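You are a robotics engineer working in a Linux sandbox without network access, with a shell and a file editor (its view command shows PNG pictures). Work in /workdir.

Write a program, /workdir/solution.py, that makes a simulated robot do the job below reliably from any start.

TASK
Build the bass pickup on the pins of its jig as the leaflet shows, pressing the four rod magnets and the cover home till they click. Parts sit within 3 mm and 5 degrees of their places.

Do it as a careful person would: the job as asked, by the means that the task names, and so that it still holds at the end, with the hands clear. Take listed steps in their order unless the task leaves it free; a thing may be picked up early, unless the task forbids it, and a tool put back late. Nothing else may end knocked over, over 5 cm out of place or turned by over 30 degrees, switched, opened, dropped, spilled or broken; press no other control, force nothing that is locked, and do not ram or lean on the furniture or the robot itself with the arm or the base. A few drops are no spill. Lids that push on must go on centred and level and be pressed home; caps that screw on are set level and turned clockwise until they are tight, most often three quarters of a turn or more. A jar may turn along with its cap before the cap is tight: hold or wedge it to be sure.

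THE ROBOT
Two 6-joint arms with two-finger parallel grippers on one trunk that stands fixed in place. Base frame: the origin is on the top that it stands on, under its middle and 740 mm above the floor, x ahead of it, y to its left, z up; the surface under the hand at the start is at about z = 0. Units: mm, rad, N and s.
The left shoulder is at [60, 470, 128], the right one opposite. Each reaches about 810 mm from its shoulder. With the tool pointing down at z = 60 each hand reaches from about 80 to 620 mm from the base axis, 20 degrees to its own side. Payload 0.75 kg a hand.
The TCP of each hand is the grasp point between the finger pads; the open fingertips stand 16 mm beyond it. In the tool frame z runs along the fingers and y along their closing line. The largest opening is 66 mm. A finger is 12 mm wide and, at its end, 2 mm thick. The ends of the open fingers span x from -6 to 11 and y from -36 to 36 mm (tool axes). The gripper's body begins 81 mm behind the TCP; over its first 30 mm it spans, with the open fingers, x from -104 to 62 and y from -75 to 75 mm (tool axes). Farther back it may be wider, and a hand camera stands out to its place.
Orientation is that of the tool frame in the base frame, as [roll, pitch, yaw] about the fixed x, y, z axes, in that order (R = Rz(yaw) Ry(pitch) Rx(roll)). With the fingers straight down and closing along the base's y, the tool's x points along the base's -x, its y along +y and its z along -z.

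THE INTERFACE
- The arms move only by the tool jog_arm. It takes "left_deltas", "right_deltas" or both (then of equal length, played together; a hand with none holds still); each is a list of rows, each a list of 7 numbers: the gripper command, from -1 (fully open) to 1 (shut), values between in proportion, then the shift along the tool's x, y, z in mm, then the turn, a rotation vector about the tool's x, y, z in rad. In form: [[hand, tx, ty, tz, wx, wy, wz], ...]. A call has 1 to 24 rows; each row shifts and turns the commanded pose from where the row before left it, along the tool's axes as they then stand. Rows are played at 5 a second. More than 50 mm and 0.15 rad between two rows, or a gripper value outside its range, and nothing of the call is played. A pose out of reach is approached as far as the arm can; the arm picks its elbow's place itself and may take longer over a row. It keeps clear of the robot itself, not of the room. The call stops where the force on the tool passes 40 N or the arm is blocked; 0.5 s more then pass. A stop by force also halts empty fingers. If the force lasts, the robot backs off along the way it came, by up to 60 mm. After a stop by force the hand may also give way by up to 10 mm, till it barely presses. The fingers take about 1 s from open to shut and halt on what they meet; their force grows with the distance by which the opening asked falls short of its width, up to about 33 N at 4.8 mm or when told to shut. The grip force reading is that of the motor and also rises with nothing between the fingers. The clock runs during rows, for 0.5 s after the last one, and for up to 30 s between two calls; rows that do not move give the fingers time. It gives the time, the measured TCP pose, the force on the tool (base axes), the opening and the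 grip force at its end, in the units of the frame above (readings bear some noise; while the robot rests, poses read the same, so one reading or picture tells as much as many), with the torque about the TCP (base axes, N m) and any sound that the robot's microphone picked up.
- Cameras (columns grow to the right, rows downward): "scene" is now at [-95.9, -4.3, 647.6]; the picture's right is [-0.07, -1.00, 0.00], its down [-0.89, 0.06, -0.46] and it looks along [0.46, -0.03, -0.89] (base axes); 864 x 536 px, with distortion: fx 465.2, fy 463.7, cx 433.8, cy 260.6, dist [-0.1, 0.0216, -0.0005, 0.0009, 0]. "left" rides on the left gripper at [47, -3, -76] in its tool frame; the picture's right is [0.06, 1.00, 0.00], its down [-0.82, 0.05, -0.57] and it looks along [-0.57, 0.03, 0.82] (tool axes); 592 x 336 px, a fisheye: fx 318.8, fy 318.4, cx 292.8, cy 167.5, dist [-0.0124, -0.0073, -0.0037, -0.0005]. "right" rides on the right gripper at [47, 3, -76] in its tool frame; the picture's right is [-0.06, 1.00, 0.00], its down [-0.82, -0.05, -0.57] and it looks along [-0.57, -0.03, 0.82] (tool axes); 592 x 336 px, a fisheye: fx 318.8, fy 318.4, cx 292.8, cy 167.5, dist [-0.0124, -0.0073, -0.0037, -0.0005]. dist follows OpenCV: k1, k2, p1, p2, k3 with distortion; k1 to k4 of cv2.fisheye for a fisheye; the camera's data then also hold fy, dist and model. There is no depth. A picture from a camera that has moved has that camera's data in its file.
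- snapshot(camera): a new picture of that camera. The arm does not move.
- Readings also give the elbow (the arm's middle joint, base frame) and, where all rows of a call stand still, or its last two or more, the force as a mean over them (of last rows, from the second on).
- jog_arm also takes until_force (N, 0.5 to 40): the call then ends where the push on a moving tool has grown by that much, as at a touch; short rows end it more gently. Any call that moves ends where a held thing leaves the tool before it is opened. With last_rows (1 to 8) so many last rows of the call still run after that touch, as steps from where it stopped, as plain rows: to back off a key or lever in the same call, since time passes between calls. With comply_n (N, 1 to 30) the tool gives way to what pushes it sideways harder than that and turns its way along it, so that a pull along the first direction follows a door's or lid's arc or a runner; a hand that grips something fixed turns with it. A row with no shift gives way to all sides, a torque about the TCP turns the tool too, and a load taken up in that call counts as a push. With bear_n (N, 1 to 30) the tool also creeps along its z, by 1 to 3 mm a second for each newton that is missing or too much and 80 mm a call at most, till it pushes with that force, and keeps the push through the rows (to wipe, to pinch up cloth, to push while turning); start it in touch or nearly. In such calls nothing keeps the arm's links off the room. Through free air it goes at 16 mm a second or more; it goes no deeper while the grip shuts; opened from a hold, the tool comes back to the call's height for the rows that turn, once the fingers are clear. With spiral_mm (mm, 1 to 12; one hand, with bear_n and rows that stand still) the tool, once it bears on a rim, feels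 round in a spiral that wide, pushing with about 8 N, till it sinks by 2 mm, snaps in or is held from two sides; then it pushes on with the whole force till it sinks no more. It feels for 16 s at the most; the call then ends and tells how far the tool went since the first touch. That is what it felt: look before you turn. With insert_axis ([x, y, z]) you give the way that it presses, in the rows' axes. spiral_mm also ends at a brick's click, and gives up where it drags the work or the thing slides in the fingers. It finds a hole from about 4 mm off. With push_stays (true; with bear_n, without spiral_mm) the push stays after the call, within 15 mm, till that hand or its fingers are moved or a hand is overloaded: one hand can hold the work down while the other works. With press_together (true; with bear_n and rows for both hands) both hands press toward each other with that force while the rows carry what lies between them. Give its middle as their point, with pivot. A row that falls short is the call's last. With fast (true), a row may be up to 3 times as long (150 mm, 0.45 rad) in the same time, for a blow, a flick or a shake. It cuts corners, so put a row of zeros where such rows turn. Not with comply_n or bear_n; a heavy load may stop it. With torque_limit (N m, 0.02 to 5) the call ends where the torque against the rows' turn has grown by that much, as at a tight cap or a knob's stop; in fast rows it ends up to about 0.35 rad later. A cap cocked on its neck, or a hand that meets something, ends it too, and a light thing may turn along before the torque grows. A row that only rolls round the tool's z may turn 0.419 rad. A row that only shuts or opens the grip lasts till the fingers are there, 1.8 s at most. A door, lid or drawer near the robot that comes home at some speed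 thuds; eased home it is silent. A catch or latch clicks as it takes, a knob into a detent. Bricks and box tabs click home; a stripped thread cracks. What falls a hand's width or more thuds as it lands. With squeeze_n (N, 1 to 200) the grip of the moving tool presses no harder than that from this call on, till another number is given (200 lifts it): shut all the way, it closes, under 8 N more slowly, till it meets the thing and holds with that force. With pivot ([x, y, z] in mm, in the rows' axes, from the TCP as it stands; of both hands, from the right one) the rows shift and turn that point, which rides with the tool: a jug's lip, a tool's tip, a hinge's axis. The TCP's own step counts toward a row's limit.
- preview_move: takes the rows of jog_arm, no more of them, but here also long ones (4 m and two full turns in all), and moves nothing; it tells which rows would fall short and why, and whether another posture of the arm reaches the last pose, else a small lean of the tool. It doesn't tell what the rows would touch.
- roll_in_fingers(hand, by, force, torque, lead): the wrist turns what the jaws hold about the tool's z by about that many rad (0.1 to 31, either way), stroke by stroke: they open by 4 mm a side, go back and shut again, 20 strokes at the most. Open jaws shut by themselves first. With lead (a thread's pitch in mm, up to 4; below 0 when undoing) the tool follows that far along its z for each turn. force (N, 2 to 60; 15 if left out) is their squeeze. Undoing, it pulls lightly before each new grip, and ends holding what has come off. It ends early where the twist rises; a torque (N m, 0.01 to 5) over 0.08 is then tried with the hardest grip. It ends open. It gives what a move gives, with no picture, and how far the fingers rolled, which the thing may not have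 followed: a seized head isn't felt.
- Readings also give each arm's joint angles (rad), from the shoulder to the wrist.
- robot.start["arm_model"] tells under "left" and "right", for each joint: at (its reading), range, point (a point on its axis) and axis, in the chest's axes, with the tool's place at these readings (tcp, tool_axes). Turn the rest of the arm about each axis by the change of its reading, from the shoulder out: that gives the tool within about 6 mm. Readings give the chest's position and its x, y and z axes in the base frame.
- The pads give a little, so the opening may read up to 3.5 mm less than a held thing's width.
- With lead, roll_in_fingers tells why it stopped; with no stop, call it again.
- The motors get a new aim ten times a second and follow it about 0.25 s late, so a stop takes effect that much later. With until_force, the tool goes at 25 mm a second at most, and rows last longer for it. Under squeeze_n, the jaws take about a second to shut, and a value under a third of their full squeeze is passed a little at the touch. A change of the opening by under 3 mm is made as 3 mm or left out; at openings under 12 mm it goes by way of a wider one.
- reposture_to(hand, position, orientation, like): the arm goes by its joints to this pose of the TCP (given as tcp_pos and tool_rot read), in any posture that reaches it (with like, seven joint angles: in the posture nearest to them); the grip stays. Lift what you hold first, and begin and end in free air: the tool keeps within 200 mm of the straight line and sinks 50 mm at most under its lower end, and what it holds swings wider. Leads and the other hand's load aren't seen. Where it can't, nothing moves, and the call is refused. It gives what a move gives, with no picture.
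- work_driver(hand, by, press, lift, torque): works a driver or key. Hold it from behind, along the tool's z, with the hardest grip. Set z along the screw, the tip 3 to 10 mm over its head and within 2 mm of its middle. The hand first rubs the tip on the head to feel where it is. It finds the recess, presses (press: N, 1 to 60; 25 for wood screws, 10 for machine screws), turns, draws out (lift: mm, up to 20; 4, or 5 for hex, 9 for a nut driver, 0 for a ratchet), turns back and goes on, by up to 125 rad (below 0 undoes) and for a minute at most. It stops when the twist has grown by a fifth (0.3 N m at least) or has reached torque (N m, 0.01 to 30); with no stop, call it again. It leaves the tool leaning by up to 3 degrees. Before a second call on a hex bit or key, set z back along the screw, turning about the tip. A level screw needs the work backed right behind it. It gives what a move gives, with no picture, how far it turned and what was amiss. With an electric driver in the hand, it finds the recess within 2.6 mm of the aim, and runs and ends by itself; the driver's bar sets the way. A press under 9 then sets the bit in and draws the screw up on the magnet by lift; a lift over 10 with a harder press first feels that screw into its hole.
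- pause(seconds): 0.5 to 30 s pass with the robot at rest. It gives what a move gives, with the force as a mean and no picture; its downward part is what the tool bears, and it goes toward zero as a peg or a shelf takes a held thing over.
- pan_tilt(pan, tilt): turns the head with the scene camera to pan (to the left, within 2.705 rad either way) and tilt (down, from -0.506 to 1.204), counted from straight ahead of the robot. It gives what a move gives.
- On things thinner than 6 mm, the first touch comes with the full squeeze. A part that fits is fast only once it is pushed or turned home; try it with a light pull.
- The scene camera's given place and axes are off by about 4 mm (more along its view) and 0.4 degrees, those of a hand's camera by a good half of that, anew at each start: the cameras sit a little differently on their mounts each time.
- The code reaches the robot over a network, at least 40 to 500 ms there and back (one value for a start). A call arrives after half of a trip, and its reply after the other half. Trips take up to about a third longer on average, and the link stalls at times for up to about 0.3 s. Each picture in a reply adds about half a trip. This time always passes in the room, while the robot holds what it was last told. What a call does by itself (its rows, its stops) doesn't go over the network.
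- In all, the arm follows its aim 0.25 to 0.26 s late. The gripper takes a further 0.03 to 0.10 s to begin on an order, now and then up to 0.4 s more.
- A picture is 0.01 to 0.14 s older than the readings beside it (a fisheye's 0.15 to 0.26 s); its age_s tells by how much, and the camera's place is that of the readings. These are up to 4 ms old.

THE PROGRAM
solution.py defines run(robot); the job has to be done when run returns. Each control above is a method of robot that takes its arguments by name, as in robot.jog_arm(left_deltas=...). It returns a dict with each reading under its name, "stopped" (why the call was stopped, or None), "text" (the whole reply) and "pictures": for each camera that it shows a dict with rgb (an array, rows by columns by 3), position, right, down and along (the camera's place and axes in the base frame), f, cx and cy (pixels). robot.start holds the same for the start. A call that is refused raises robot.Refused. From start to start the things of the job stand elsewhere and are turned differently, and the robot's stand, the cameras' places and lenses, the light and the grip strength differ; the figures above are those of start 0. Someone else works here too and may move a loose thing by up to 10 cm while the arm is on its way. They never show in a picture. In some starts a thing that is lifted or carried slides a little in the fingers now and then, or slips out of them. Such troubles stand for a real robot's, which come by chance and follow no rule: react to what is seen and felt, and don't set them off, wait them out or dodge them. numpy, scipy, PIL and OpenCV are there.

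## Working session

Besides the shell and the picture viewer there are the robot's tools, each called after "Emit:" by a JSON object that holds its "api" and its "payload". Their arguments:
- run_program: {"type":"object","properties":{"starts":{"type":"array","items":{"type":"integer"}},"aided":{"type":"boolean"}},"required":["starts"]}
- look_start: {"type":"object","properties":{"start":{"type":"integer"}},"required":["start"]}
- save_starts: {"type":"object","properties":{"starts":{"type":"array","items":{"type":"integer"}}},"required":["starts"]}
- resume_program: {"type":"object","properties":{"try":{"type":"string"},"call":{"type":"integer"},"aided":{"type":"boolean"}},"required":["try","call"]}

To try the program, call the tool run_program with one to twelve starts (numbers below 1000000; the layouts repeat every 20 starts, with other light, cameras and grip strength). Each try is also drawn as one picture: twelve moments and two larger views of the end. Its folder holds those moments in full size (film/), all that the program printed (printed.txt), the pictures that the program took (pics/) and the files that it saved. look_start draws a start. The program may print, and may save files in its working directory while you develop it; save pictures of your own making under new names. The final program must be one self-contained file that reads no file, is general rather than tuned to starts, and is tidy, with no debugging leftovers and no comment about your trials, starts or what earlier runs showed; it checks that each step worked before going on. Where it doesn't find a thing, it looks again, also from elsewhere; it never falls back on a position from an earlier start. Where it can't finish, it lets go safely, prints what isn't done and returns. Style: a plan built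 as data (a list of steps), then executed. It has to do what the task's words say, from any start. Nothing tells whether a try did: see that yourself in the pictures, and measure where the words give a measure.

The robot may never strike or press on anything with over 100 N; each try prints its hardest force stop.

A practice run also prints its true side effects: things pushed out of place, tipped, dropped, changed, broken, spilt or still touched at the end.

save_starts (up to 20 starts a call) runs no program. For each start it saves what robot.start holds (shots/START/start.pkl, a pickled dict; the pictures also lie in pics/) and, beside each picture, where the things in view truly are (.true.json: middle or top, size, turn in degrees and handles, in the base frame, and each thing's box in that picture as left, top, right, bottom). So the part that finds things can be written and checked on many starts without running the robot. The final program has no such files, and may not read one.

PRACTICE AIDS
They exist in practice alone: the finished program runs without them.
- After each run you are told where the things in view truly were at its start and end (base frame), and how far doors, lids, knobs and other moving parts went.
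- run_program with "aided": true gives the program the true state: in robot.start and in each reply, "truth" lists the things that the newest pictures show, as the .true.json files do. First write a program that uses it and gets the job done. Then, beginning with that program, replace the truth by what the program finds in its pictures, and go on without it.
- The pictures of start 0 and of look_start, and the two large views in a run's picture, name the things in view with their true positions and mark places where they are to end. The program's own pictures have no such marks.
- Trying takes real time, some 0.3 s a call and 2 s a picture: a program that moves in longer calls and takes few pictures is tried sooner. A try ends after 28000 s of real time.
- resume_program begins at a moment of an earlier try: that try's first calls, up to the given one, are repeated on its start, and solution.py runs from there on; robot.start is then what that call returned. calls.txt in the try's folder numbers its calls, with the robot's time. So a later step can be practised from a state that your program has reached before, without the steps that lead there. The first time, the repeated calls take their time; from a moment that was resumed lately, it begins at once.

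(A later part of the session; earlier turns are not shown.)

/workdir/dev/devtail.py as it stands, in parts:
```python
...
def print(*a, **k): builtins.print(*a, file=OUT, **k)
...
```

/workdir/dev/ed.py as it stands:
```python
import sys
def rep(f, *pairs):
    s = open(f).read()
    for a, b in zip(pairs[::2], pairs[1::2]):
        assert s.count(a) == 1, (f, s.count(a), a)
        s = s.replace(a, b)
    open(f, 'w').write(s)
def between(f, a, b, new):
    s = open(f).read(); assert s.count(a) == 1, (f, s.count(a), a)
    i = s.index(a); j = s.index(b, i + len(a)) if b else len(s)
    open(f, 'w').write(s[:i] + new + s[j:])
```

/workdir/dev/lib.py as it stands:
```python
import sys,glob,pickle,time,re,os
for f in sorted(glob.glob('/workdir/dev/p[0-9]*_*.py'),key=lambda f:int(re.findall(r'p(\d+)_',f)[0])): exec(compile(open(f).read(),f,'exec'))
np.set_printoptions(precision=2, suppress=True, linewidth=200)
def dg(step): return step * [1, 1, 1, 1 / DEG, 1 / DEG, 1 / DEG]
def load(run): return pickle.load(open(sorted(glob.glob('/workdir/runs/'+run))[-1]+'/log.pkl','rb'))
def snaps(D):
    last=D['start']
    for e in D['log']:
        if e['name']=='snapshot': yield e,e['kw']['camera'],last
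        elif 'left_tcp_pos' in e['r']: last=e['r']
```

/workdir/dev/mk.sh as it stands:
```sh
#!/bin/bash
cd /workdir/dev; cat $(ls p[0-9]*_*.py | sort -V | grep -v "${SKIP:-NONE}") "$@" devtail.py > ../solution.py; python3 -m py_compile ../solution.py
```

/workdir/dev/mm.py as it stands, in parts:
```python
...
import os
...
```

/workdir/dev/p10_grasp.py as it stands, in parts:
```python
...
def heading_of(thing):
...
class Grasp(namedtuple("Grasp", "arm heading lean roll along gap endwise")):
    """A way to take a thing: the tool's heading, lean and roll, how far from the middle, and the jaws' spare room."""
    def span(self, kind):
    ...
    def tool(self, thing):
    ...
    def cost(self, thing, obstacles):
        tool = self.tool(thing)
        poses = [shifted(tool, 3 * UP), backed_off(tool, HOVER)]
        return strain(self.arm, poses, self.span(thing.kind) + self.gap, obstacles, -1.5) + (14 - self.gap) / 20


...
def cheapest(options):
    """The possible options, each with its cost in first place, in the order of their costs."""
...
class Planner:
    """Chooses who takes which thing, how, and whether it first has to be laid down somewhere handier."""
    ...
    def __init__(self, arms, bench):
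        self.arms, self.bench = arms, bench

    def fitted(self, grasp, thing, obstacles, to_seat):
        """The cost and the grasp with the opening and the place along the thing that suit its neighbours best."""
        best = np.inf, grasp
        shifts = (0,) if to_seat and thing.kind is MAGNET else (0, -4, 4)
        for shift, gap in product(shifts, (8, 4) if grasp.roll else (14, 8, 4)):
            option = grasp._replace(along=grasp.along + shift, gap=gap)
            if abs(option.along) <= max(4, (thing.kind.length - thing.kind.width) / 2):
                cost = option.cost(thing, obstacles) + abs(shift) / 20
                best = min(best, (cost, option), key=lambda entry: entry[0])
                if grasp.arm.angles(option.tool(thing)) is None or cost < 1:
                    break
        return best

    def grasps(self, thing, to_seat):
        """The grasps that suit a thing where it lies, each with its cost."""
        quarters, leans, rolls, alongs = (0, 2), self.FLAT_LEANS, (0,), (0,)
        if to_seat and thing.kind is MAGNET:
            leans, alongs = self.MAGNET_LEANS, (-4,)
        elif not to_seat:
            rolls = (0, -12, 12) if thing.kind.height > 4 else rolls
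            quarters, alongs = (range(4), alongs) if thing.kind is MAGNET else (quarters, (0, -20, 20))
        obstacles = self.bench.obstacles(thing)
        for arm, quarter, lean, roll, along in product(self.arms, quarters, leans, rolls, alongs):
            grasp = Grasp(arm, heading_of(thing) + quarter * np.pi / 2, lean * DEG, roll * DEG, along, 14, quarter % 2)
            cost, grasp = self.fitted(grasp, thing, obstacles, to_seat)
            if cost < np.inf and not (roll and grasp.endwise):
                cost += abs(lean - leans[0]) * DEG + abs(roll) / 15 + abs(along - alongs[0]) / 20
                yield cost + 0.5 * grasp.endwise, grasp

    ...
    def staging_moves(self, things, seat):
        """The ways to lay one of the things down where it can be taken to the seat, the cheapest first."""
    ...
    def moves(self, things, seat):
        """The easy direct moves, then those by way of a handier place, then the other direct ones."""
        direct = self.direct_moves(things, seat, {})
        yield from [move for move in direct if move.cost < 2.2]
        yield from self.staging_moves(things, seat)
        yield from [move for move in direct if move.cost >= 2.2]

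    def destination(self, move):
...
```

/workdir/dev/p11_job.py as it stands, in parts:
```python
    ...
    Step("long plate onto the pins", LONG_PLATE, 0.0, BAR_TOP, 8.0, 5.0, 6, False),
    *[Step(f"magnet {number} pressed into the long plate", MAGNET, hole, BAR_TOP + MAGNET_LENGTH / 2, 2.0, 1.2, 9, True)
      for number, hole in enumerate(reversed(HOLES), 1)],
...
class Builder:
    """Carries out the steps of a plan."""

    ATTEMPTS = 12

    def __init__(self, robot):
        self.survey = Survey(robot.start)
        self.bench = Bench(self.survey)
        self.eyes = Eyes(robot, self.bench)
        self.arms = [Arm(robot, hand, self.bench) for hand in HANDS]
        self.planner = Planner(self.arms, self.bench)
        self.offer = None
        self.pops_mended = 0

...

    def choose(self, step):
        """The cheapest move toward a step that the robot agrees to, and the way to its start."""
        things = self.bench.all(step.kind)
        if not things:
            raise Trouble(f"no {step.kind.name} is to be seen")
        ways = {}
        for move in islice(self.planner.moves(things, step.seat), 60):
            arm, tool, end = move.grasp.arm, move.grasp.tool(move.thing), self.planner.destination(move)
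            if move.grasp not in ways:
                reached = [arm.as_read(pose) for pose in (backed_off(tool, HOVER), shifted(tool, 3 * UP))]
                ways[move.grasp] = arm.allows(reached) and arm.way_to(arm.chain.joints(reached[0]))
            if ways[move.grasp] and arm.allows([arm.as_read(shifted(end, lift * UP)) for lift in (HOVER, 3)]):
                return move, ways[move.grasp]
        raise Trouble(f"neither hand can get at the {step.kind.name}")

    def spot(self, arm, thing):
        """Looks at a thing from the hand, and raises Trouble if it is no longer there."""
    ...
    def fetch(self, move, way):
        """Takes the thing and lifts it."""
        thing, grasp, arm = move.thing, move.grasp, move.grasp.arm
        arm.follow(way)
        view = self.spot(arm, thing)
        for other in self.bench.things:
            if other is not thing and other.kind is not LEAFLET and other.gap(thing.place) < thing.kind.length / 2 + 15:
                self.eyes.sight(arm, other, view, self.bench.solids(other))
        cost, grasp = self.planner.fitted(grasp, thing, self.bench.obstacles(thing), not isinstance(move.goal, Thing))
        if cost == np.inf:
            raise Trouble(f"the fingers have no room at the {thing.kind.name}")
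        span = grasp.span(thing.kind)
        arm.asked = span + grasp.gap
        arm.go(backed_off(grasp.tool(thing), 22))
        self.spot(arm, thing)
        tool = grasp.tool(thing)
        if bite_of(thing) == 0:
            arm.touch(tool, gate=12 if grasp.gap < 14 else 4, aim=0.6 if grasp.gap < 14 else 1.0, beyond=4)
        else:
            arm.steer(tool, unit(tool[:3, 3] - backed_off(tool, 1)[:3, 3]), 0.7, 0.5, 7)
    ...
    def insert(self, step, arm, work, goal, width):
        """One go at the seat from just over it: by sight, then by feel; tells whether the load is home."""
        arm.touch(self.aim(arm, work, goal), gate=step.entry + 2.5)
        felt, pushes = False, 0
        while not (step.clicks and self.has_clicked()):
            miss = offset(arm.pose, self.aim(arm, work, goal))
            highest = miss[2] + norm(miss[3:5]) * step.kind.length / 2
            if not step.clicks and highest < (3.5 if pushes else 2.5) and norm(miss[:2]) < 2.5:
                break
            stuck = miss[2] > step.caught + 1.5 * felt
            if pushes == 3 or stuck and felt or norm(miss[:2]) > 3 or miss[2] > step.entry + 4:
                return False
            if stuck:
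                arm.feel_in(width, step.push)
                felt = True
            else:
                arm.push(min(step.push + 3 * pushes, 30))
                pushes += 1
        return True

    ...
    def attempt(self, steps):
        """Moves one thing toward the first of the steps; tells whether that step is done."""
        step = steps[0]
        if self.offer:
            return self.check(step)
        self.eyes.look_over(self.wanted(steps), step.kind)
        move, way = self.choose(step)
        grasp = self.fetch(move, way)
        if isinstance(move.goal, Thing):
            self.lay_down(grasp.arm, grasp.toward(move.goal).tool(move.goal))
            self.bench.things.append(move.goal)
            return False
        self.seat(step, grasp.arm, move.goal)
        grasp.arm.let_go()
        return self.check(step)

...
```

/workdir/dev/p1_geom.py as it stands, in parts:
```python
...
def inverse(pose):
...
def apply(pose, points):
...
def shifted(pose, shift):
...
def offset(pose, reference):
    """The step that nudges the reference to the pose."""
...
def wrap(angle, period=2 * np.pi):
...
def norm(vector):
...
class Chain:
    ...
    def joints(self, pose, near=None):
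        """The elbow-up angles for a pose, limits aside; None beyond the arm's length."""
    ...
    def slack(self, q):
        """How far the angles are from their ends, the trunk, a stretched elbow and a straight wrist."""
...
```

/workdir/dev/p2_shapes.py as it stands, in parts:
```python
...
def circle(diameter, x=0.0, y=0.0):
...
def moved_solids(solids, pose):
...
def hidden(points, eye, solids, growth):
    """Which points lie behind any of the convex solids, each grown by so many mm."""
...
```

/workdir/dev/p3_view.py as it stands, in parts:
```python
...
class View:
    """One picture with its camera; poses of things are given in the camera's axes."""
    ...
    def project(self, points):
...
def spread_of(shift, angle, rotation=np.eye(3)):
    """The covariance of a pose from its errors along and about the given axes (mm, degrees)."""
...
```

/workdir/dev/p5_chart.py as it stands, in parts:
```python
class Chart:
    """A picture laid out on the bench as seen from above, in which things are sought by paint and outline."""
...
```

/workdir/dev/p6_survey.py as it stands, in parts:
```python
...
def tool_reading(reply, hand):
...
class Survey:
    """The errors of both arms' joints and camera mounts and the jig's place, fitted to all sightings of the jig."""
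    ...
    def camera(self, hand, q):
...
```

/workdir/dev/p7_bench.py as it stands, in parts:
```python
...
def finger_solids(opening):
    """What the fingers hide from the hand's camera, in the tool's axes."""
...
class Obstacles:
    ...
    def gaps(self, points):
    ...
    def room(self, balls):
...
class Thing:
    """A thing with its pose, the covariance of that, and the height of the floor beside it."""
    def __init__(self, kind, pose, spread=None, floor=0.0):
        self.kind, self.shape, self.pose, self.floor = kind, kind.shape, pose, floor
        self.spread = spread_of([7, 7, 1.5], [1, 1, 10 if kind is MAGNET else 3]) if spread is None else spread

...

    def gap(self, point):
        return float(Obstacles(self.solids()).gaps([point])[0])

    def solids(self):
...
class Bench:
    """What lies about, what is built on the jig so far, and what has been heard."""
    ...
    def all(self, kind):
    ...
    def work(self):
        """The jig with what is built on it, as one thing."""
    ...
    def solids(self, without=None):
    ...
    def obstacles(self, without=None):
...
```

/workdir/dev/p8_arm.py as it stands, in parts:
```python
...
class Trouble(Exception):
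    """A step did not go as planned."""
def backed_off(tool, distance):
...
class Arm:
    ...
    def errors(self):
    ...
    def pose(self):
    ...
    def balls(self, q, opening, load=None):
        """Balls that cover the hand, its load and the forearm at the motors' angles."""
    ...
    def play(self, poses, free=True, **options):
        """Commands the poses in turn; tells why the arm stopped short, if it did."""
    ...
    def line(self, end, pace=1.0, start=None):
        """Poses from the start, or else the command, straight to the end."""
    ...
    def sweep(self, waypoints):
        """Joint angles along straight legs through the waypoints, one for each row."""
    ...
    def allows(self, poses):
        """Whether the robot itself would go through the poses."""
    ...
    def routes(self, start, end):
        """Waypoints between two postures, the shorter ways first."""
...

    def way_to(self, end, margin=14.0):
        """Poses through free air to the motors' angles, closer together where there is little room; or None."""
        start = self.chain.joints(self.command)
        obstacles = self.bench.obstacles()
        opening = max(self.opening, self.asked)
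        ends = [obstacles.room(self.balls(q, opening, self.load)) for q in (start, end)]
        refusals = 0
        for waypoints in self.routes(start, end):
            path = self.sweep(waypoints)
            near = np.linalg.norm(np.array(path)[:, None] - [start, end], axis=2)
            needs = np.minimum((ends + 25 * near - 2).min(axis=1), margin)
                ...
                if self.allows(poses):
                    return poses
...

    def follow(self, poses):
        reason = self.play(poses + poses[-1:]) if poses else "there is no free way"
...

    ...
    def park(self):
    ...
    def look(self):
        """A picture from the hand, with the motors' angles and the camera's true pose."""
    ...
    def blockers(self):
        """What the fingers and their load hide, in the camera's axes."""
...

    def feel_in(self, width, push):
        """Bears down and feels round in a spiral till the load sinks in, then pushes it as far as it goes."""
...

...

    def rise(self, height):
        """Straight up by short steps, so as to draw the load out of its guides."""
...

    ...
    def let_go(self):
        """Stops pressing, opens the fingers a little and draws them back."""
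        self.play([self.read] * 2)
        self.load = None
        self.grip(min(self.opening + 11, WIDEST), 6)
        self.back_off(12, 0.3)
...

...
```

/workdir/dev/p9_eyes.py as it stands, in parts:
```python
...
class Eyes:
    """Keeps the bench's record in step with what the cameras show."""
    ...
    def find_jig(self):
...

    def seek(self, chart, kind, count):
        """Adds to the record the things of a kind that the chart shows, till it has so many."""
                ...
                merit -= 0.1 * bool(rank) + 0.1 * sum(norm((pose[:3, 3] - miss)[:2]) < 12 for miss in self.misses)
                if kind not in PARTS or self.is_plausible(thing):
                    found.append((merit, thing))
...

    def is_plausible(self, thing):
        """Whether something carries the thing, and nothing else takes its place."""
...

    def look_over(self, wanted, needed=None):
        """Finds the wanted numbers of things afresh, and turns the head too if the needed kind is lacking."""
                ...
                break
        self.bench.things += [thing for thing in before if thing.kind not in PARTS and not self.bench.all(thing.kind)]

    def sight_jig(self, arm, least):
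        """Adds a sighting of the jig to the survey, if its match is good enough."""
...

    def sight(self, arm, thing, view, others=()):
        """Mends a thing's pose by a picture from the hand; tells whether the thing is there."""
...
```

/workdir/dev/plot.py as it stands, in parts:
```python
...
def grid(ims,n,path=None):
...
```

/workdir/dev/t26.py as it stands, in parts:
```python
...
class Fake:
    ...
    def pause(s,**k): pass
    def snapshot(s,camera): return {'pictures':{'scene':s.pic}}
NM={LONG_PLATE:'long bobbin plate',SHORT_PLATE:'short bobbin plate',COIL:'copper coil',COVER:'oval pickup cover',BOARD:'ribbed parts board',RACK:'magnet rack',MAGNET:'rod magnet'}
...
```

View /workdir/v/a.png

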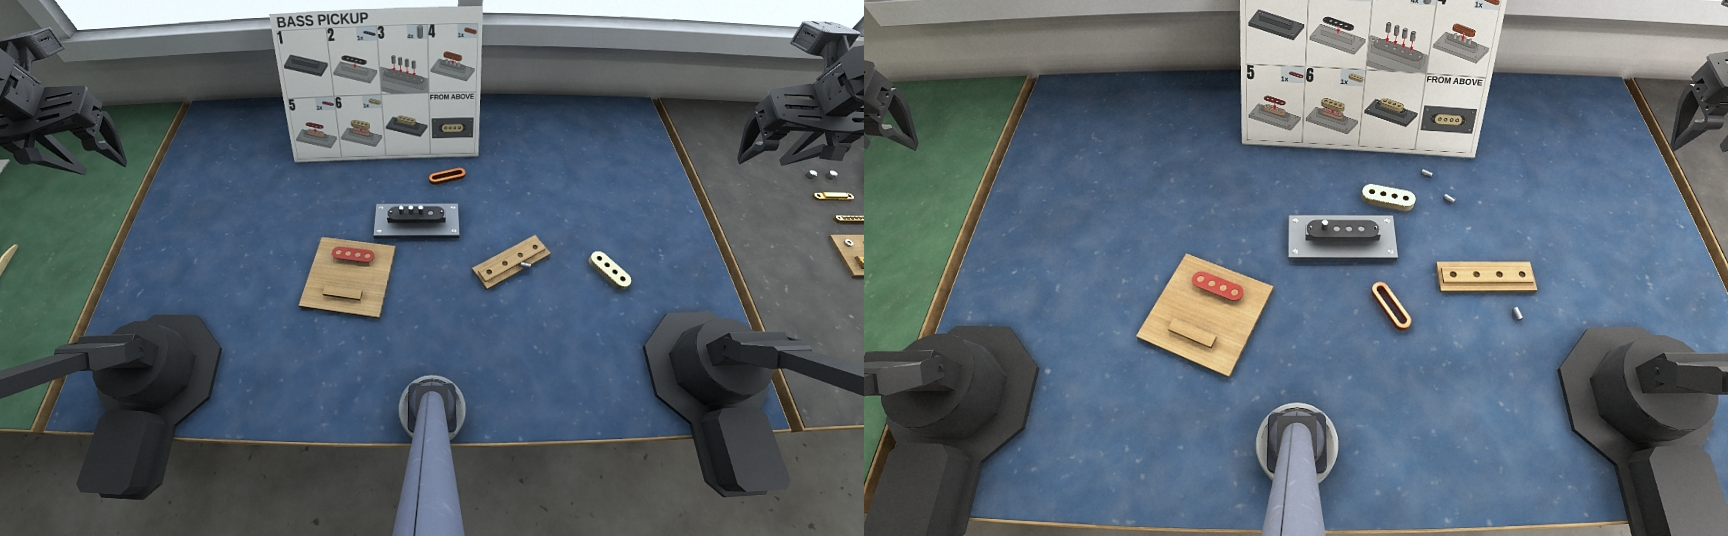

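```bash
cd /workdir/dev; sed -n 1,22p t26.py; cat > t45.py <<'E'
from lib import *
from t26 import Fake
D = load(sys.argv[1])
es = [e for e in D['log'] if e['name']=='snapshot' and e['kw']['camera']=='scene']
R = Fake(D['start'], es[-1]['pics']['scene']); S = Survey(D['start']); B = Bench(S); E = Eyes(R, B); E.find_jig()
E.look_over({LEAFLET: 1, BOARD: 1, RACK: 1, SHORT_PLATE:1, COIL:1, COVER: 1, MAGNET:int(sys.argv[2])})
for t in B.things: print(t.kind.name, t.place, heading_of(t) / DEG, t.floor)
print([(t['name'],t['centre'],t['yaw'],t['tilt']) for t in es[-1]['r']['truth']])
P = Planner([Arm(R, h, B) for h in HANDS], B)
t = B.all(MAGNET)[0]; ob = B.obstacles(t)
print('in rack', apply(inverse(B.all(RACK)[0].pose), t.place))
for seat in (True,False): print([(round(c, 1), g.arm.hand, round(g.heading / DEG), round(g.lean / DEG),round(g.roll/DEG),g.along,g.gap) for c, g in P.grasps(t, seat)])
arm=P.arms[1]
for quarter in range(4):
    for lean in (-40, -20, 0, 20, 40):
        g = Grasp(arm, heading_of(t) + quarter * np.pi / 2, lean * DEG, 0,0, 4, quarter%2); tool = g.tool(t)
        o = []
        for p in (shifted(tool, 3 * UP), backed_off(tool, HOVER)):
            q = arm.chain.joints(p); o += [float(round(arm.chain.slack(q), 2)), round(ob.room(arm.balls(q, g.span(MAGNET)+4)),1)] if q is not None else []
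        print(arm.hand, round(g.heading / DEG), lean, o)
E
python3 t45.py 032_start117 1;  C=0,0,800,560 S=0.75 N=3 python3 mm.py 032 117:252,254,275
```

```text
from lib import *
def scenes():
    for f in sorted(glob.glob('/workdir/runs/01[01]_*'),key=lambda f:int(f.split('start')[1])):
        D=pickle.load(open(f+'/log.pkl','rb')); e=[e for e in D['log'] if 'pic' in e][0]
        s=int(f.split('start')[1]); yield s,pickle.load(open('/workdir/shots/%d/start.pkl'%(s%20),'rb')),e['pic'],e['truth']
class Fake:
    def __init__(s,start,pic): s.start=start;s.pic=pic
    def pan_tilt(s,**k): pass
    def pause(s,**k): pass
    def snapshot(s,camera): return {'pictures':{'scene':s.pic}}
NM={LONG_PLATE:'long bobbin plate',SHORT_PLATE:'short bobbin plate',COIL:'copper coil',COVER:'oval pickup cover',BOARD:'ribbed parts board',RACK:'magnet rack',MAGNET:'rod magnet'}
def world(st,pic):
    R=Fake(st,pic);S=Survey(st);B=Bench(S);E=Eyes(R,B);E.find_jig()
    E.look_over({LEAFLET:1,BOARD:1,RACK:1,LONG_PLATE:1,SHORT_PLATE:1,COIL:1,COVER:1,MAGNET:4})
    return S,B,E,Planner([Arm(R,h,B) for h in HANDS],B)
if __name__=='__main__':
  for s,st,pic,tr in scenes():
    if len(sys.argv)>1 and str(s) not in sys.argv[1:]: continue
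    t0=time.time();S,B,E,P=world(st,pic);o='%d'%s
    for t in B.things:
        if t.kind in NM:
            e=min(norm(t.place[:2]-x['centre'][:2]) for x in tr if x['name']==NM[t.kind])
leaflet [581.83 109.61  -0.04] -87.9002409782157 0
parts board [244.92 161.67   0.02] 81.79611938577125 0
magnet rack [ 275.92 -149.      0.  ] 120.32059948553106 0
short plate [284.56 155.77  16.  ] 82.19751873341956 8
coil [491.81 -28.2   -0.  ] 106.283659994401 0
cover [ 254.68 -336.34    0.  ] 38.45255284119135 0
magnet [412.     6.     4.75] 90.0 0
[('long bobbin plate', [370.0, 30.0, 31.0], -90.0, 0), ('copper coil', [490.0, -34.0, 6.0], -74.0, 0), ('short bobbin plate', [285.0, 150.0, 17.0], -99.0, 0), ('rod magnet', [370.0, 21.0, 40.0], -74.0, 180), ('rod magnet', [261.0, -176.0, 13.0], -15.0, 90), ('rod magnet', [370.0, 59.0, 40.0], -102.0, 0), ('rod magnet', [370.0, 40.0, 40.0], -75.0, 180), ('oval pickup cover', [252.0, -339.0, 8.0], 38.0, 0), ('ribbed parts board', [246.0, 156.0, 8.0], -99.0, 0), ('magnet rack', [274.0, -153.0, 7.0], -60.0, 0)]
in rack [  65.1  -195.72    4.75]
[]
[]
right 90 -40 [0.43, -7.2, 0.49, 14.8]
right 90 -20 [0.44, -7.4, 0.52, 17.1]
right 90 0 [0.04, -7.7]
right 90 20 []
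right 90 40 []
right 180 -40 []
right 180 -20 []
right 180 0 [0.14, -6.7, -0.08, 21.8]
right 180 20 [0.39, -6.0, 0.45, 14.9]
right 180 40 [0.45, -7.9, 0.43, 5.8]
right 270 -40 []
right 270 -20 []
right 270 0 [0.16, -7.7, -0.05, 18.9]
right 270 20 [0.46, -7.3, 0.53, 17.1]
right 270 40 [0.42, -7.8, 0.48, 14.5]
right 360 -40 [0.45, -5.7, 0.46, 7.0]
right 360 -20 [0.38, -5.1, 0.44, 15.6]
right 360 0 [0.06, -6.2]
right 360 20 []
right 360 40 []
```

View /workdir/v/a.png

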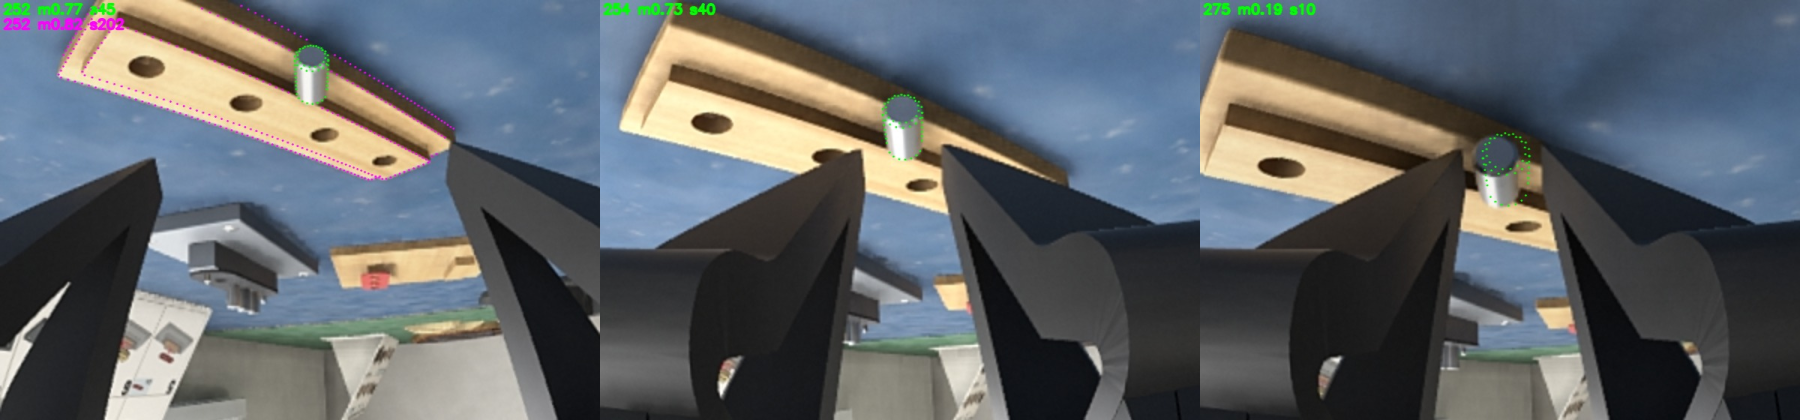

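```bash
cd /workdir/dev; sed -n '/done: short plate/,$p' /workdir/runs/032_start121/out.txt | cut -c1-150 | sed 's/  */ /g' | head -50; python3 t31.py 032_start121 495 560 | cut -c1-120 | awk 'NR<14'
```

```text
done: short plate onto the magnets
#498 STAGE cover left h235 l-50 r0.0 a0 g14 e0 cost 3.3 at [ 95. -82. 0.]
 s #501 cover m0.94 [-0.4 -0. 0.5 -0.3]
 s #503 cover m0.91 [-0.3 0.1 0.3 -0. ]
 t True 5 [ 0.5 0.4 -0.2 -0.3 -0.1 0.4]
 s #509 cover m0.87 [ 0.1 -0.2 0.4 -0. ]
 g 31.2 [ 9.5 0. 18.3]
cover pressed on: the left arm did not arrive: there is no free way
 t True 1 [ 0.2 0.4 0.4 0.2 -0.2 0.1]
 t True 1 [-0.1 -0.1 -0.9 0.1 -0.1 -0.1]
 t False 3 [ 0.8 -0.6 -0. 0.3 -0.3 -0.1]
 t True 1 [ 0.3 -0.7 -0.9 -0.1 -0. -0.4]
 t True 2 [ 0.4 0.1 -0. 0.1 -0.1 -0.2]
cover pressed on: the left arm did not arrive: there is no free way
 t True 2 [ 0. -0. 0.7 0.1 -0.1 0.2]
 t True 2 [ 0.2 0.3 -0.3 0.4 -0.3 -0. ]
 t True 1 [ 0.2 0.3 -0.6 0.6 -0.4 0. ]
 t True 2 [ 0.5 0.5 0.4 0.1 -0.1 0. ]
 t True 2 [ 0.3 -0.1 -0.7 0.1 -0.1 -0.1]
cover pressed on: the left arm did not arrive: there is no free way
 t True 2 [-0. 0.1 0. 0.2 -0.2 -0.1]
 t True 1 [-0.2 -0.1 -0.3 0.4 -0.4 -0.1]
 t False 3 [ 0.3 0.3 0.3 0.4 -0.4 -0.2]
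 t True 2 [-0.1 0.2 -0.8 0.3 -0.2 -0.2]
 t True 2 [-0.5 -0.1 -0.7 0.1 -0.1 -0. ]
 t True 6 [ 0. -0.1 -0.6 0.2 -0.8 0.2] F[-2.2 3.9 5.6]
#564 SEAT cover left h271 l10 r0.0 a0 g14 e0 cost 0.5 at [258. 300. -0.]
 s #566 cover m0.98 [ 2.9 -0.1 -0.5 -0.6]
 s #568 cover m0.94 [-0. -0. -0.2 0. ]
 t True 3 [ 0.2 -0.3 0. -0. 0.1 -0. ]
 s #572 cover m0.89 [ 0.1 -0.1 -0. 0. ]
 g 31.2 [ 0.2 0. 20. ]
 a #580 [-0.1 0.7 43.1 0.3 -0.1 -0.1] m0.80 slid [-0. -0.1 -0.1 -0.1] jig m0.95 [ 0.2 0.1 -0. ]
 a #583 [-0.6 -0.7 23. -0.2 0.2 0.2] m0.85 slid [-0. -0. -0. 0.1] jig m0.95 [0.1 0.4 0.1]
 t True 23 [-0.8 -0.3 1.6 0. -0.2 0.3] F[ 2.1 -6.2 5.2]
 a #607 [-0.8 -0.5 1.7 -0. -0.3 0.3] m0.80 slid [ 0.1 0. 0. -0.1] jig m0.96 [-0.1 0.3 -0. ]
 #608 {'heard': 'pop, snap'}
 p 28 F[-4.2 10.1 25.9]
 s #613 cover m0.85 [0.1 0.4 0.1 0.5]
 c True
 t True 10 [-0.4 1. -1.3 0.7 0. -0.2] F[2.6 3.4 9.9]
 p 30 F[-3.1 -8.3 30.4]
 t True 0 [ 0.9 -0.9 -11.6 0.3 0. 0. ] F[1.5 2.2 5.1]
 p 12 F[ 0.3 -1.3 14.1]
 t True 10 [-0.8 1.3 -0.6 0.5 0.4 0.1] F[ -6.3 -12.5 6.4]
 p 12 F[ -6.4 -12.8 14.8]
 t True 9 [-0.2 0.3 -0.6 0.6 0.6 -0.2] F[4. 7.3 8.4]
 p 12 F[ 1.6 2.7 14.5]
 #698 {'heard': 'snap'}
 t True 10 [-0.4 1. -0.7 0.4 0.3 -0.1] F[2.3 5.7 9.8]
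499 t727.8 24 [-271.3 -300.7  440.9] [154.  -28.3  72.7] [179.2  46.3  55.6] [-3.3  7.5  1.9] 66.0 {}  
500 t729.9 7 [-16.7 -25.2  43.3] [110.1 -51.4  55.9] [172.5  47.9  45.3] [-0.3  4.6  2.4] 66.0 {}  
502 t731.5 2 [ 6.4 -0.7 26.3] [101.3 -63.   32.1] [173.3  47.2  45.2] [-1.7  9.1  2.7] 46.0 {}  
504 t732.9 2 [ 2.1 -1.7 12.7] [ 95.9 -68.9  22.2] [173.2  47.2  45.1] [-1.9  9.2  2.8] 46.0 {}  
505 t734.0 2 [ 1.5 -0.4  5.6] [ 93.4 -71.5  16.5] [173.3  47.2  45.2] [-1.1  8.3  2.7] 46.0 {}  
506 t735.1 2 [ 2.5 -1.5  1.9] [ 93.1 -72.   16.1] [172.9  47.3  44.8] [-1.1  5.   2.9] 46.0 {}  
507 t736.2 2 [ 3.5 -0.6  0.7] [ 93.3 -73.4  15.5] [172.2  47.6  44.2] [ 0.7 -1.9  2.9] 46.0 {}  
508 t737.3 2 [-4.1 -0.2 -1.2] [ 93.3 -72.7  14.6] [172.6  47.4  44.7] [0.6 0.4 1.3] 46.0 {}  
510 t740.4 8 [0. 0. 0.] [ 92.9 -71.9  13.6] [173.1  47.2  45.1] [0.9 0.  2.1] 31.2 {}  
511 t741.9 4 [-52.6  11.2 -44.5] [ 93.9 -73.1  64.6] [172.6  47.4  45.2] [-0.7  0.4 -4.4] 31.2 {}  
512 t743.2 2 [-1.6 -0.7 -1.3] [ 94.1 -73.5  68. ] [172.2  47.5  45. ] [ 0.  -2.6 -5.2] 31.2 {}  
513 t744.3 2 [-1.1  0.3 -1.6] [ 93.9 -73.   69.6] [172.4  47.5  45. ] [-0.7 -1.3 -5.6] 31.2 {}  
514 t745.4 2 [ 0.4 -1.2 -1.1] [ 93.7 -73.5  71.9] [172.   47.6  44.7] [ 1.4 -8.3 -3.4] 31.2 {}  
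```

```bash
cd /workdir/dev; cat > t46.py <<'E'
from lib import *
from t26 import Fake
D = load('032_start121')
es = [e for e in D['log'] if e['name']=='snapshot' and e['kw']['camera']=='scene' and e['n']<500]
R = Fake(D['start'], es[-1]['pics']['scene']); S = Survey(D['start']); B = Bench(S); E = Eyes(R, B); E.find_jig()
E.look_over({LEAFLET: 1, BOARD: 1, RACK: 1, COVER: 1})
L=open('/workdir/runs/032_start121/out.txt').read().split('\n'); sc = np.r_[np.ones(6) / DEG, 1, 1, 1, np.ones(3) / DEG]
S.errors[:24]=np.concatenate([np.array(re.findall(r'\[(.*)\]',l)[0].split(),float)/sc for l in L if l.startswith('cal ')])
arm=Arm(R,'left',B); t=B.all(COVER)[0]; B.things.remove(t)
r=[e for e in D['log'] if e['n']==511][0]['r']; arm.reply=r; arm.read=arm.command=tool_reading(r,'left'); arm.asked=0
g=Grasp(arm,235*DEG,-50*DEG,0,0,14,0); arm.load=Thing(COVER,inverse(g.tool(t))@t.pose)
r2=[e for e in D['log'] if e['name']=='jog_arm' and e['r']['left_tcp_pos'][1]>250 and e['n']>512][0]['r']
end=arm.chain.joints(shifted(tool_reading(r2,'left'),0*UP)); start=arm.chain.joints(arm.read); print(start,end)
ob=B.obstacles()
print([ob.room(arm.balls(q,31,arm.load)) for q in (start,end)])
for w in arm.routes(start,end):
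    path=arm.sweep(w); print(np.round([ob.room(arm.balls(q,31,arm.load)) for q in path]).astype(int)[:14], round(min(arm.chain.slack(q) for q in path),2))
b=arm.balls(start,31,arm.load); gp=ob.gaps(b[:,:3])-b[:,3]; print(b[gp.argmin()], gp.argmin(), len(b))
E
python3 t46.py
```

```text
[ 1.3   0.47  1.7   1.1   0.69 -1.79] [ 1.07  0.26  1.88 -0.35  1.65  2.32]
[18.735342025756836, 54.995849609375]
[21 21 20 18 18 17 17 17 14 10  7  3  0 -3] 0.12
[16 13 15 17 20 24 27 26 22 18 13 13 11 14] 0.1
[15 12 12 14 16 17 19 20 19 17 15 16 17 22] 0.1
[ 14  12  12  11   3  -7 -19 -21 -23 -25 -24 -20 -15  -8] 0.1
[ 15  12  33  55  75  79  90  91  93  95  98 103 123 124] 0.1
[ 14  12  13  11   2  -8   7  23  44  71  97 126 138 139] 0.1
[ 15  12  34  58  79  95 111 124 131 145 151 157 164 153] 0.1
[ 14  12  13  11   2  -8   4  22  47  74 104 134 161 163] 0.1
[ 15  12  38  65  89 109 120 127 141 146 151 155 138 127] 0.1
[ 14  12  13  11   2  -8   6  27  55  86 116 149 154 140] 0.1
[ 56.73  -5.47 156.9   10.  ] 132 314
```

```bash
cd /workdir/dev; mkdir -p old/v32; cp p*.py devtail.py old/v32/; python3 - <<'E'
from ed import *
between('p8_arm.py','    def way_to(self','    def follow(self','''    def free_paths(self, start, end):
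        """Paths between two postures with the room at each of their rows, the tight ones last."""
        obstacles, opening = self.bench.obstacles(), max(self.opening, self.asked)
        ends = [obstacles.room(self.balls(q, opening, self.load)) for q in (start, end)]
        tight = []
        for waypoints in self.routes(start, end):
            path = self.sweep(waypoints)
            near = np.linalg.norm(np.array(path)[:, None] - [start, end], axis=2)
            rooms = np.array([obstacles.room(self.balls(q, opening, self.load)) for q in path])
            if all(self.chain.slack(q) > -0.13 for q in path):
                if (rooms > np.minimum((ends + 25 * near - 2).min(axis=1), 14)).all():
                    yield path, rooms
                elif (rooms > np.minimum((ends + 10 * near - 3).min(axis=1), 8)).all():
                    tight.append((path, rooms))
        yield from tight

    def way_to(self, end):
        """Poses through free air to the motors' angles, closer together where there is little room; or None."""
        start = self.chain.joints(self.command)
        for path, rooms in islice(self.free_paths(start, end), 5):
            poses = [self.chain.pose(q) for before, after, room in zip([start] + path, path, rooms)
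                     for q in np.linspace(before, after, 2 if room > 28 else 4)[1:]]
            if self.allows(poses):
                return poses
        return None

''')
between('p8_arm.py','    def feel_in(self','    def rise(self','''    def ease(self):
        """Stops pressing: a stop by force on the way up brings the command back to the tool's height."""
        command = self.command
        if self.play(self.line(shifted(command, 9 * UP), 0.1), False, until_force=0.5):
            self.command = shifted(command, (self.read - command)[2, 3] * UP)

    def bear(self, force, rows, **options):
        """Bears straight down with so many N, and eases off again."""
        down = (-self.pose[2, :3]).tolist()
        if not self.play([self.command] * rows, False, bear_n=force, insert_axis=down, **options):
            self.command = self.read
            self.ease()

    def feel_in(self, width, force):
        """Bears down and feels round in a spiral till the load sinks in, then pushes it as far as it goes."""
        self.bear(force, 2, spiral_mm=width)

    def push(self, force):
        self.bear(force, 16)

''')
rep('p8_arm.py','''        self.play([self.read] * 2)
        self.load = None
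''','''        self.ease()
        self.play([self.read] * 2)
        self.load = None
''')
rep('p11_job.py','MAGNET_LENGTH / 2, 2.0, 1.2, 9, True)','MAGNET_LENGTH / 2, 2.0, -1.0, 9, True)',
'''            stuck = miss[2] > step.caught + 1.5 * felt
''','''            stuck = miss[2] > (max(step.caught, 0.5) + 1.5 if felt else step.caught)
''',
'''        arm.follow(way)
        view = self.spot(arm, thing)
''','''        planned = grasp.cost(thing, self.bench.obstacles(thing))
        arm.follow(way)
        view = self.spot(arm, thing)
''',
'''        if cost == np.inf:
            raise Trouble(f"the fingers have no room at the {thing.kind.name}")
''','''        if cost > planned + 2:
            raise Trouble(f"the hand has less room at the {thing.kind.name} than it seemed")
''',
'''        self.spot(arm, thing)
        miss = offset(arm.pose, grasp.tool(thing))
        if miss[2] > 4 or norm(miss[:2]) > 4:
''','''        thing.spread = thing.spread + spread_of([0.7, 0.7, 0], [0, 0, 1])
        self.eyes.sight(arm, thing, arm.look(), self.bench.solids(thing))
        miss = offset(arm.pose, grasp.tool(thing))
        if miss[2] > 5.5 or norm(miss[:2]) > 5:
''',
'''        grasp = self.fetch(move, way)
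''','''        self.planner.tried.append((move.grasp, move.thing.place))
        grasp = self.fetch(move, way)
''')
rep('p10_grasp.py','obstacles, -1.5) + (14','obstacles, -4) + (14',
'''        self.arms, self.bench = arms, bench
''','''        self.arms, self.bench = arms, bench
        self.tried = []

    def staleness(self, grasp, thing):
        """A cost for a grasp like those that have been tried on the thing before, to no avail."""
        return sum(0.3 + 0.5 * (abs(wrap(old.heading - grasp.heading)) < 0.5) + 0.3 * (old.lean == grasp.lean)
                   for old, place in self.tried if old.arm is grasp.arm and norm(place - thing.place) < 12)
''',
'self.MAGNET_LEANS, (-4,)','self.MAGNET_LEANS, (-6,)',
'<= max(4, (thing.kind.length','<= max(6, (thing.kind.length',
'yield cost + 0.5 * grasp.endwise, grasp','yield cost + 0.5 * grasp.endwise + self.staleness(grasp, thing), grasp',
'''        """The easy direct moves, then those by way of a handier place, then the other direct ones."""
''','''        """The easy direct moves, then the hard ones and those by way of a handier place."""
''',
'''        yield from self.staging_moves(things, seat)
        yield from [move for move in direct if move.cost >= 2.2]
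''','''        hard = [move._replace(cost=2 * move.cost) for move in direct if move.cost >= 2.2]
        yield from cheapest(hard + self.staging_moves(things, seat))
''')
rep('p7_bench.py','''        self.kind, self.shape, self.pose, self.floor = kind, kind.shape, pose, floor
''','''        self.kind, self.shape, self.floor = kind, kind.shape, floor
        self.pose = self.first_pose = pose
''','''    def gap(self, point):
''','''    def is_like(self, other):
        """Whether both were first seen as the same kind of thing in the same pose."""
        step = offset(self.first_pose, other.first_pose)
        return self.kind is other.kind and norm(step[:3]) < 3 and abs(wrap(norm(step[3:]), np.pi)) < 9 * DEG

    def gap(self, point):
''')
rep('p9_eyes.py','self.is_plausible(thing):','self.is_plausible(thing, chart.camera[:3, 3]):')
between('p9_eyes.py','    def is_plausible','    def look_over','''    def is_plausible(self, thing, eye):
        """Whether something carries the thing, nothing else takes its place, and the work does not hide it."""
        top = thing.place + UP * (3 if thing.kind is MAGNET else max(thing.kind.height, 4))
        under, inside = self.bench.obstacles().gaps([(*thing.place[:2], thing.floor - 2), top])
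        screws = apply(self.survey.jig, [(x, y, JIG.height) for x, y in SCREWS])
        return ((thing.floor == 0 or under < 1) and inside > 0
                and np.linalg.norm(screws - thing.place, axis=1).min() > 11
                and not hidden(top[None], eye, self.bench.work().solids(), 2.5)[0])

''')
rep('p9_eyes.py','''        self.bench.things += [thing for thing in before''','''        for thing, old in product(self.bench.things, before):
            if thing.is_like(old):
                thing.pose = old.pose
        self.bench.things += [thing for thing in before''')
E
grep -n "inside > 0" old/v32/p9_eyes.py
```

```text
61:        return (thing.floor == 0 or under < 1) and inside > 0 and np.linalg.norm(screws - thing.place, axis=1).min() > 11
```

```bash
cd /workdir/dev; python3 - <<'E'
from ed import *
between('p9_eyes.py','    def is_plausible','    def look_over','''    def is_plausible(self, thing, eye, blockers):
        """Whether something carries the thing, nothing else takes its place, and nothing hides it from the eye."""
        middle = thing.place + UP * (1 if thing.kind is MAGNET else 4)
        under, inside = self.bench.obstacles().gaps([(*thing.place[:2], thing.floor - 2), middle])
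        screws = apply(self.survey.jig, [(x, y, JIG.height) for x, y in SCREWS])
        return ((thing.floor == 0 or under < 1) and inside > 0
                and np.linalg.norm(screws - thing.place, axis=1).min() > 11
                and not hidden(middle[None], eye, self.bench.work().solids() + list(blockers), 2.5)[0])

''')
rep('p9_eyes.py','self.is_plausible(thing, chart.camera[:3, 3]):','self.is_plausible(thing, chart.camera[:3, 3], blockers):',
'def seek(self, chart, kind, count):','def seek(self, chart, kind, count, blockers=()):',
'''    def sight_jig(self''','''    def look_for(self, arm, kind):
        """Seeks one thing of a kind in a picture from the hand."""
        view = arm.look()
        chart = Chart(view, [(0, self.bench.far_edge), (-600, 600)])
        self.seek(chart, kind, 1, moved_solids(arm.blockers(), view.pose))

    def sight_jig(self''')
E
cat > t47.py <<'E'
from lib import *
from t26 import Fake, NM
from plot import grid
ims=[]
for s in sys.argv[1:]:
    D = load('03[02]_start'+s)
    es = [e for e in D['log'] if e['name']=='snapshot' and e['kw']['camera']=='scene']
    R = Fake(D['start'], es[0]['pics']['scene']); S = Survey(D['start']); B = Bench(S); E = Eyes(R, B); E.find_jig()
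    E.look_over({LEAFLET: 1, BOARD: 1, RACK: 1})
    tr=es[0]['r']['truth']
    for h in HANDS:
        v=View(D['start']['pictures'][h]); ch=Chart(v,[(0,B.far_edge),(-600,600)]); im=v.rgb[:,:,::-1].astype(np.uint8).copy()
        for k in PARTS:
            keep=list(B.things); E.seek(ch,k,4 if k is MAGNET else 1,moved_solids(finger_solids(66),tool_reading(D['start'],h)))
            for t in B.all(k):
                p=v.project(apply(inverse(v.pose),t.place)); cv2.circle(im,tuple(int(x) for x in p),8,(0,255,0),1); cv2.putText(im,k.name[:3],(int(p[0])+8,int(p[1])),0,0.45,(0,255,255),1)
            B.things=keep
        ims.append(im)
grid(ims,3,'/workdir/v/a.png')
c=S.chains['left']
for q in ([0.5,0,1.3,0,1.5,0],[0.9,0.1,1.3,0,1.6,0],[1.1,0.2,1.2,0,1.75,0],[0.7,0.4,0.9,0,1.9,0]): p=c.pose(np.array(q)); print(q,p[:3,3],p[:3,2])
E
python3 t47.py 100 101 102 103 104 105
```

```text
[0.5, 0, 1.3, 0, 1.5, 0] [424.58 270.78 320.44] [ 0.29 -0.16 -0.94]
[0.9, 0.1, 1.3, 0, 1.6, 0] [316.66 146.44 274.19] [ 0.09 -0.11 -0.99]
[1.1, 0.2, 1.2, 0, 1.75, 0] [246.76 102.86 261.83] [-0.    0.01 -1.  ]
[0.7, 0.4, 0.9, 0, 1.9, 0] [403.42 180.66 262.38] [-0.04  0.04 -1.  ]
```

View /workdir/v/a.png

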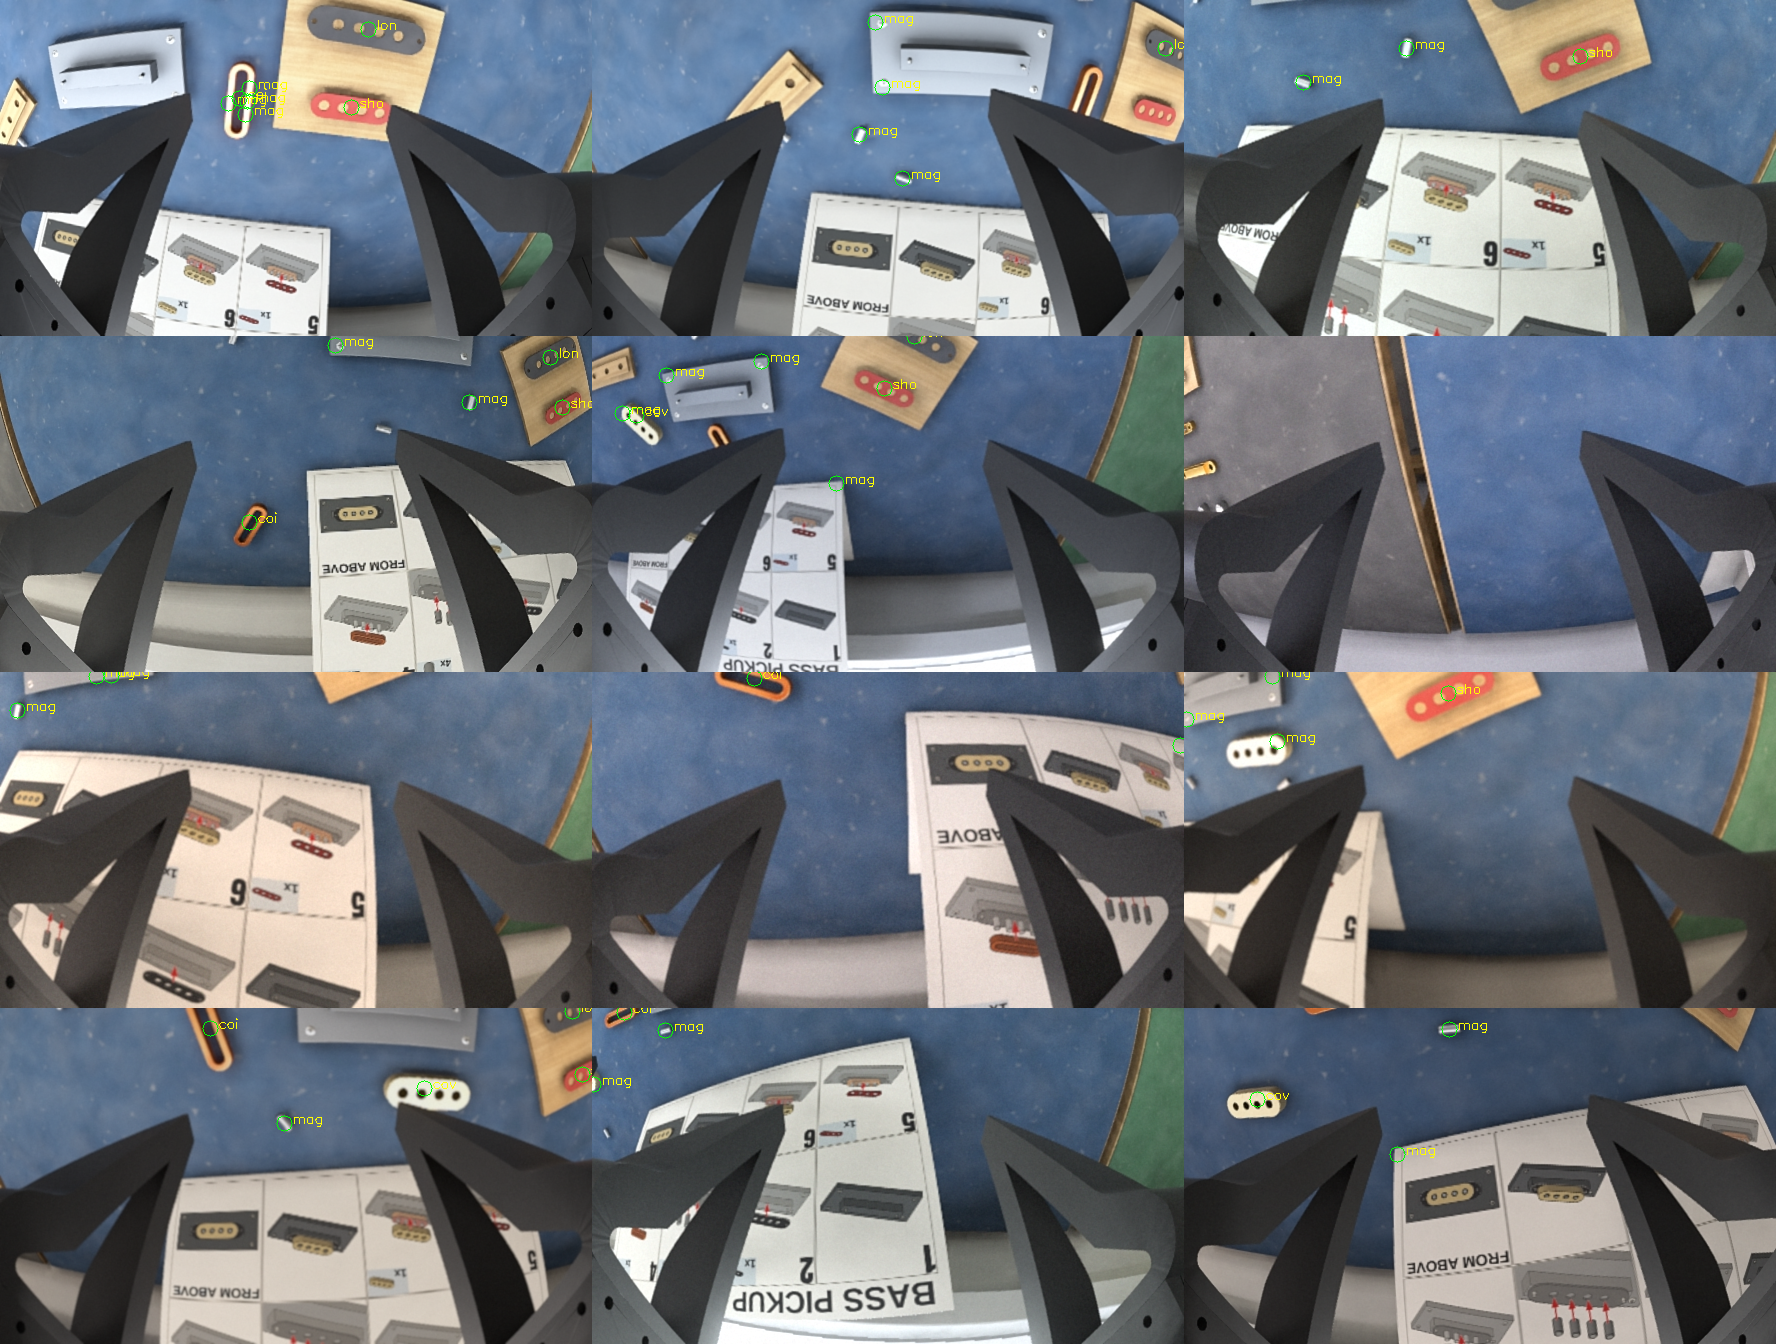

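```bash
cd /workdir/dev; python3 - <<'E'
from ed import *
rep('p11_job.py','''    ATTEMPTS = 12
''','''    ATTEMPTS = 12
    SEARCH_POSTURES = np.array([[1.15, 0.1, 1.45, 0, 1.6, 0], [0.8, 0.25, 1.2, 0, 1.8, 0], [0.6, -0.2, 1.8, 0, 1.6, 0]])
''','''    def choose(self, step):''','''    def search(self, kind):
        """Looks for a part that the head does not see from the hands, high over the bench."""
        for arm, posture in product(self.arms, self.SEARCH_POSTURES):
            way = not self.bench.all(kind) and arm.way_to(posture)
            if way:
                arm.follow(way + way[-1:])
                self.eyes.look_for(arm, kind)
                arm.park()

    def choose(self, step):''','''        move, way = self.choose(step)
''','''        self.search(step.kind)
        move, way = self.choose(step)
''')
E
./mk.sh; timeout 550 python3 t26.py 100 101 105 109 117 119 2>&1 | cut -c1-260
```

```text
100 |l+20 0.8 |r-35 1.0 y-150 |r-40 1.1 y-165 |r-35 1.2 y-135 |*r+0 1.8 |l+20 0.8 |l-20 0.8 |l+20 0.9 4s 3s
101 |l+10 0.5 |r-40 0.9 y-150 |r-35 1.2 y-150 |r-35 1.2 y-150 |*r+0 2.2 |*r+0R 2.1 |l+10 0.5 |l+40 2.2 5s 12s
105 |l+0 0.4 |r-40 0.9 y-150 |r-40 1.1 y-150 |r-40 4.1 y-150 |*r+0 2.0 |r+0 0.4 |l+0 0.3 |r+0 0.4 5s 4s
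109 |l+20 0.8 |r-40 0.8 y-165 |r-35 1.7 y180 |*r+0 1.9 |*r+10 2.2 |r+0 0.2 |l-20 0.8 |r+0 0.2 5s 9s
117 |l+0 0.3 |r-40 0.9 y180 |r-40 0.9 y180 |r-35 0.9 y-165 |r-40 2.3 y-165 |l+30 1.1 |l+0 0.3 |r+10 0.5 6s 1s
119 |l+10 0.7 |r-40 0.8 y-165 |r-40 1.1 y-165 |r-35 1.6 y-165 |r-40 1.7 y-165 |r+0 0.3 |l+10 0.6 |r+0 0.2 5s 1s
```

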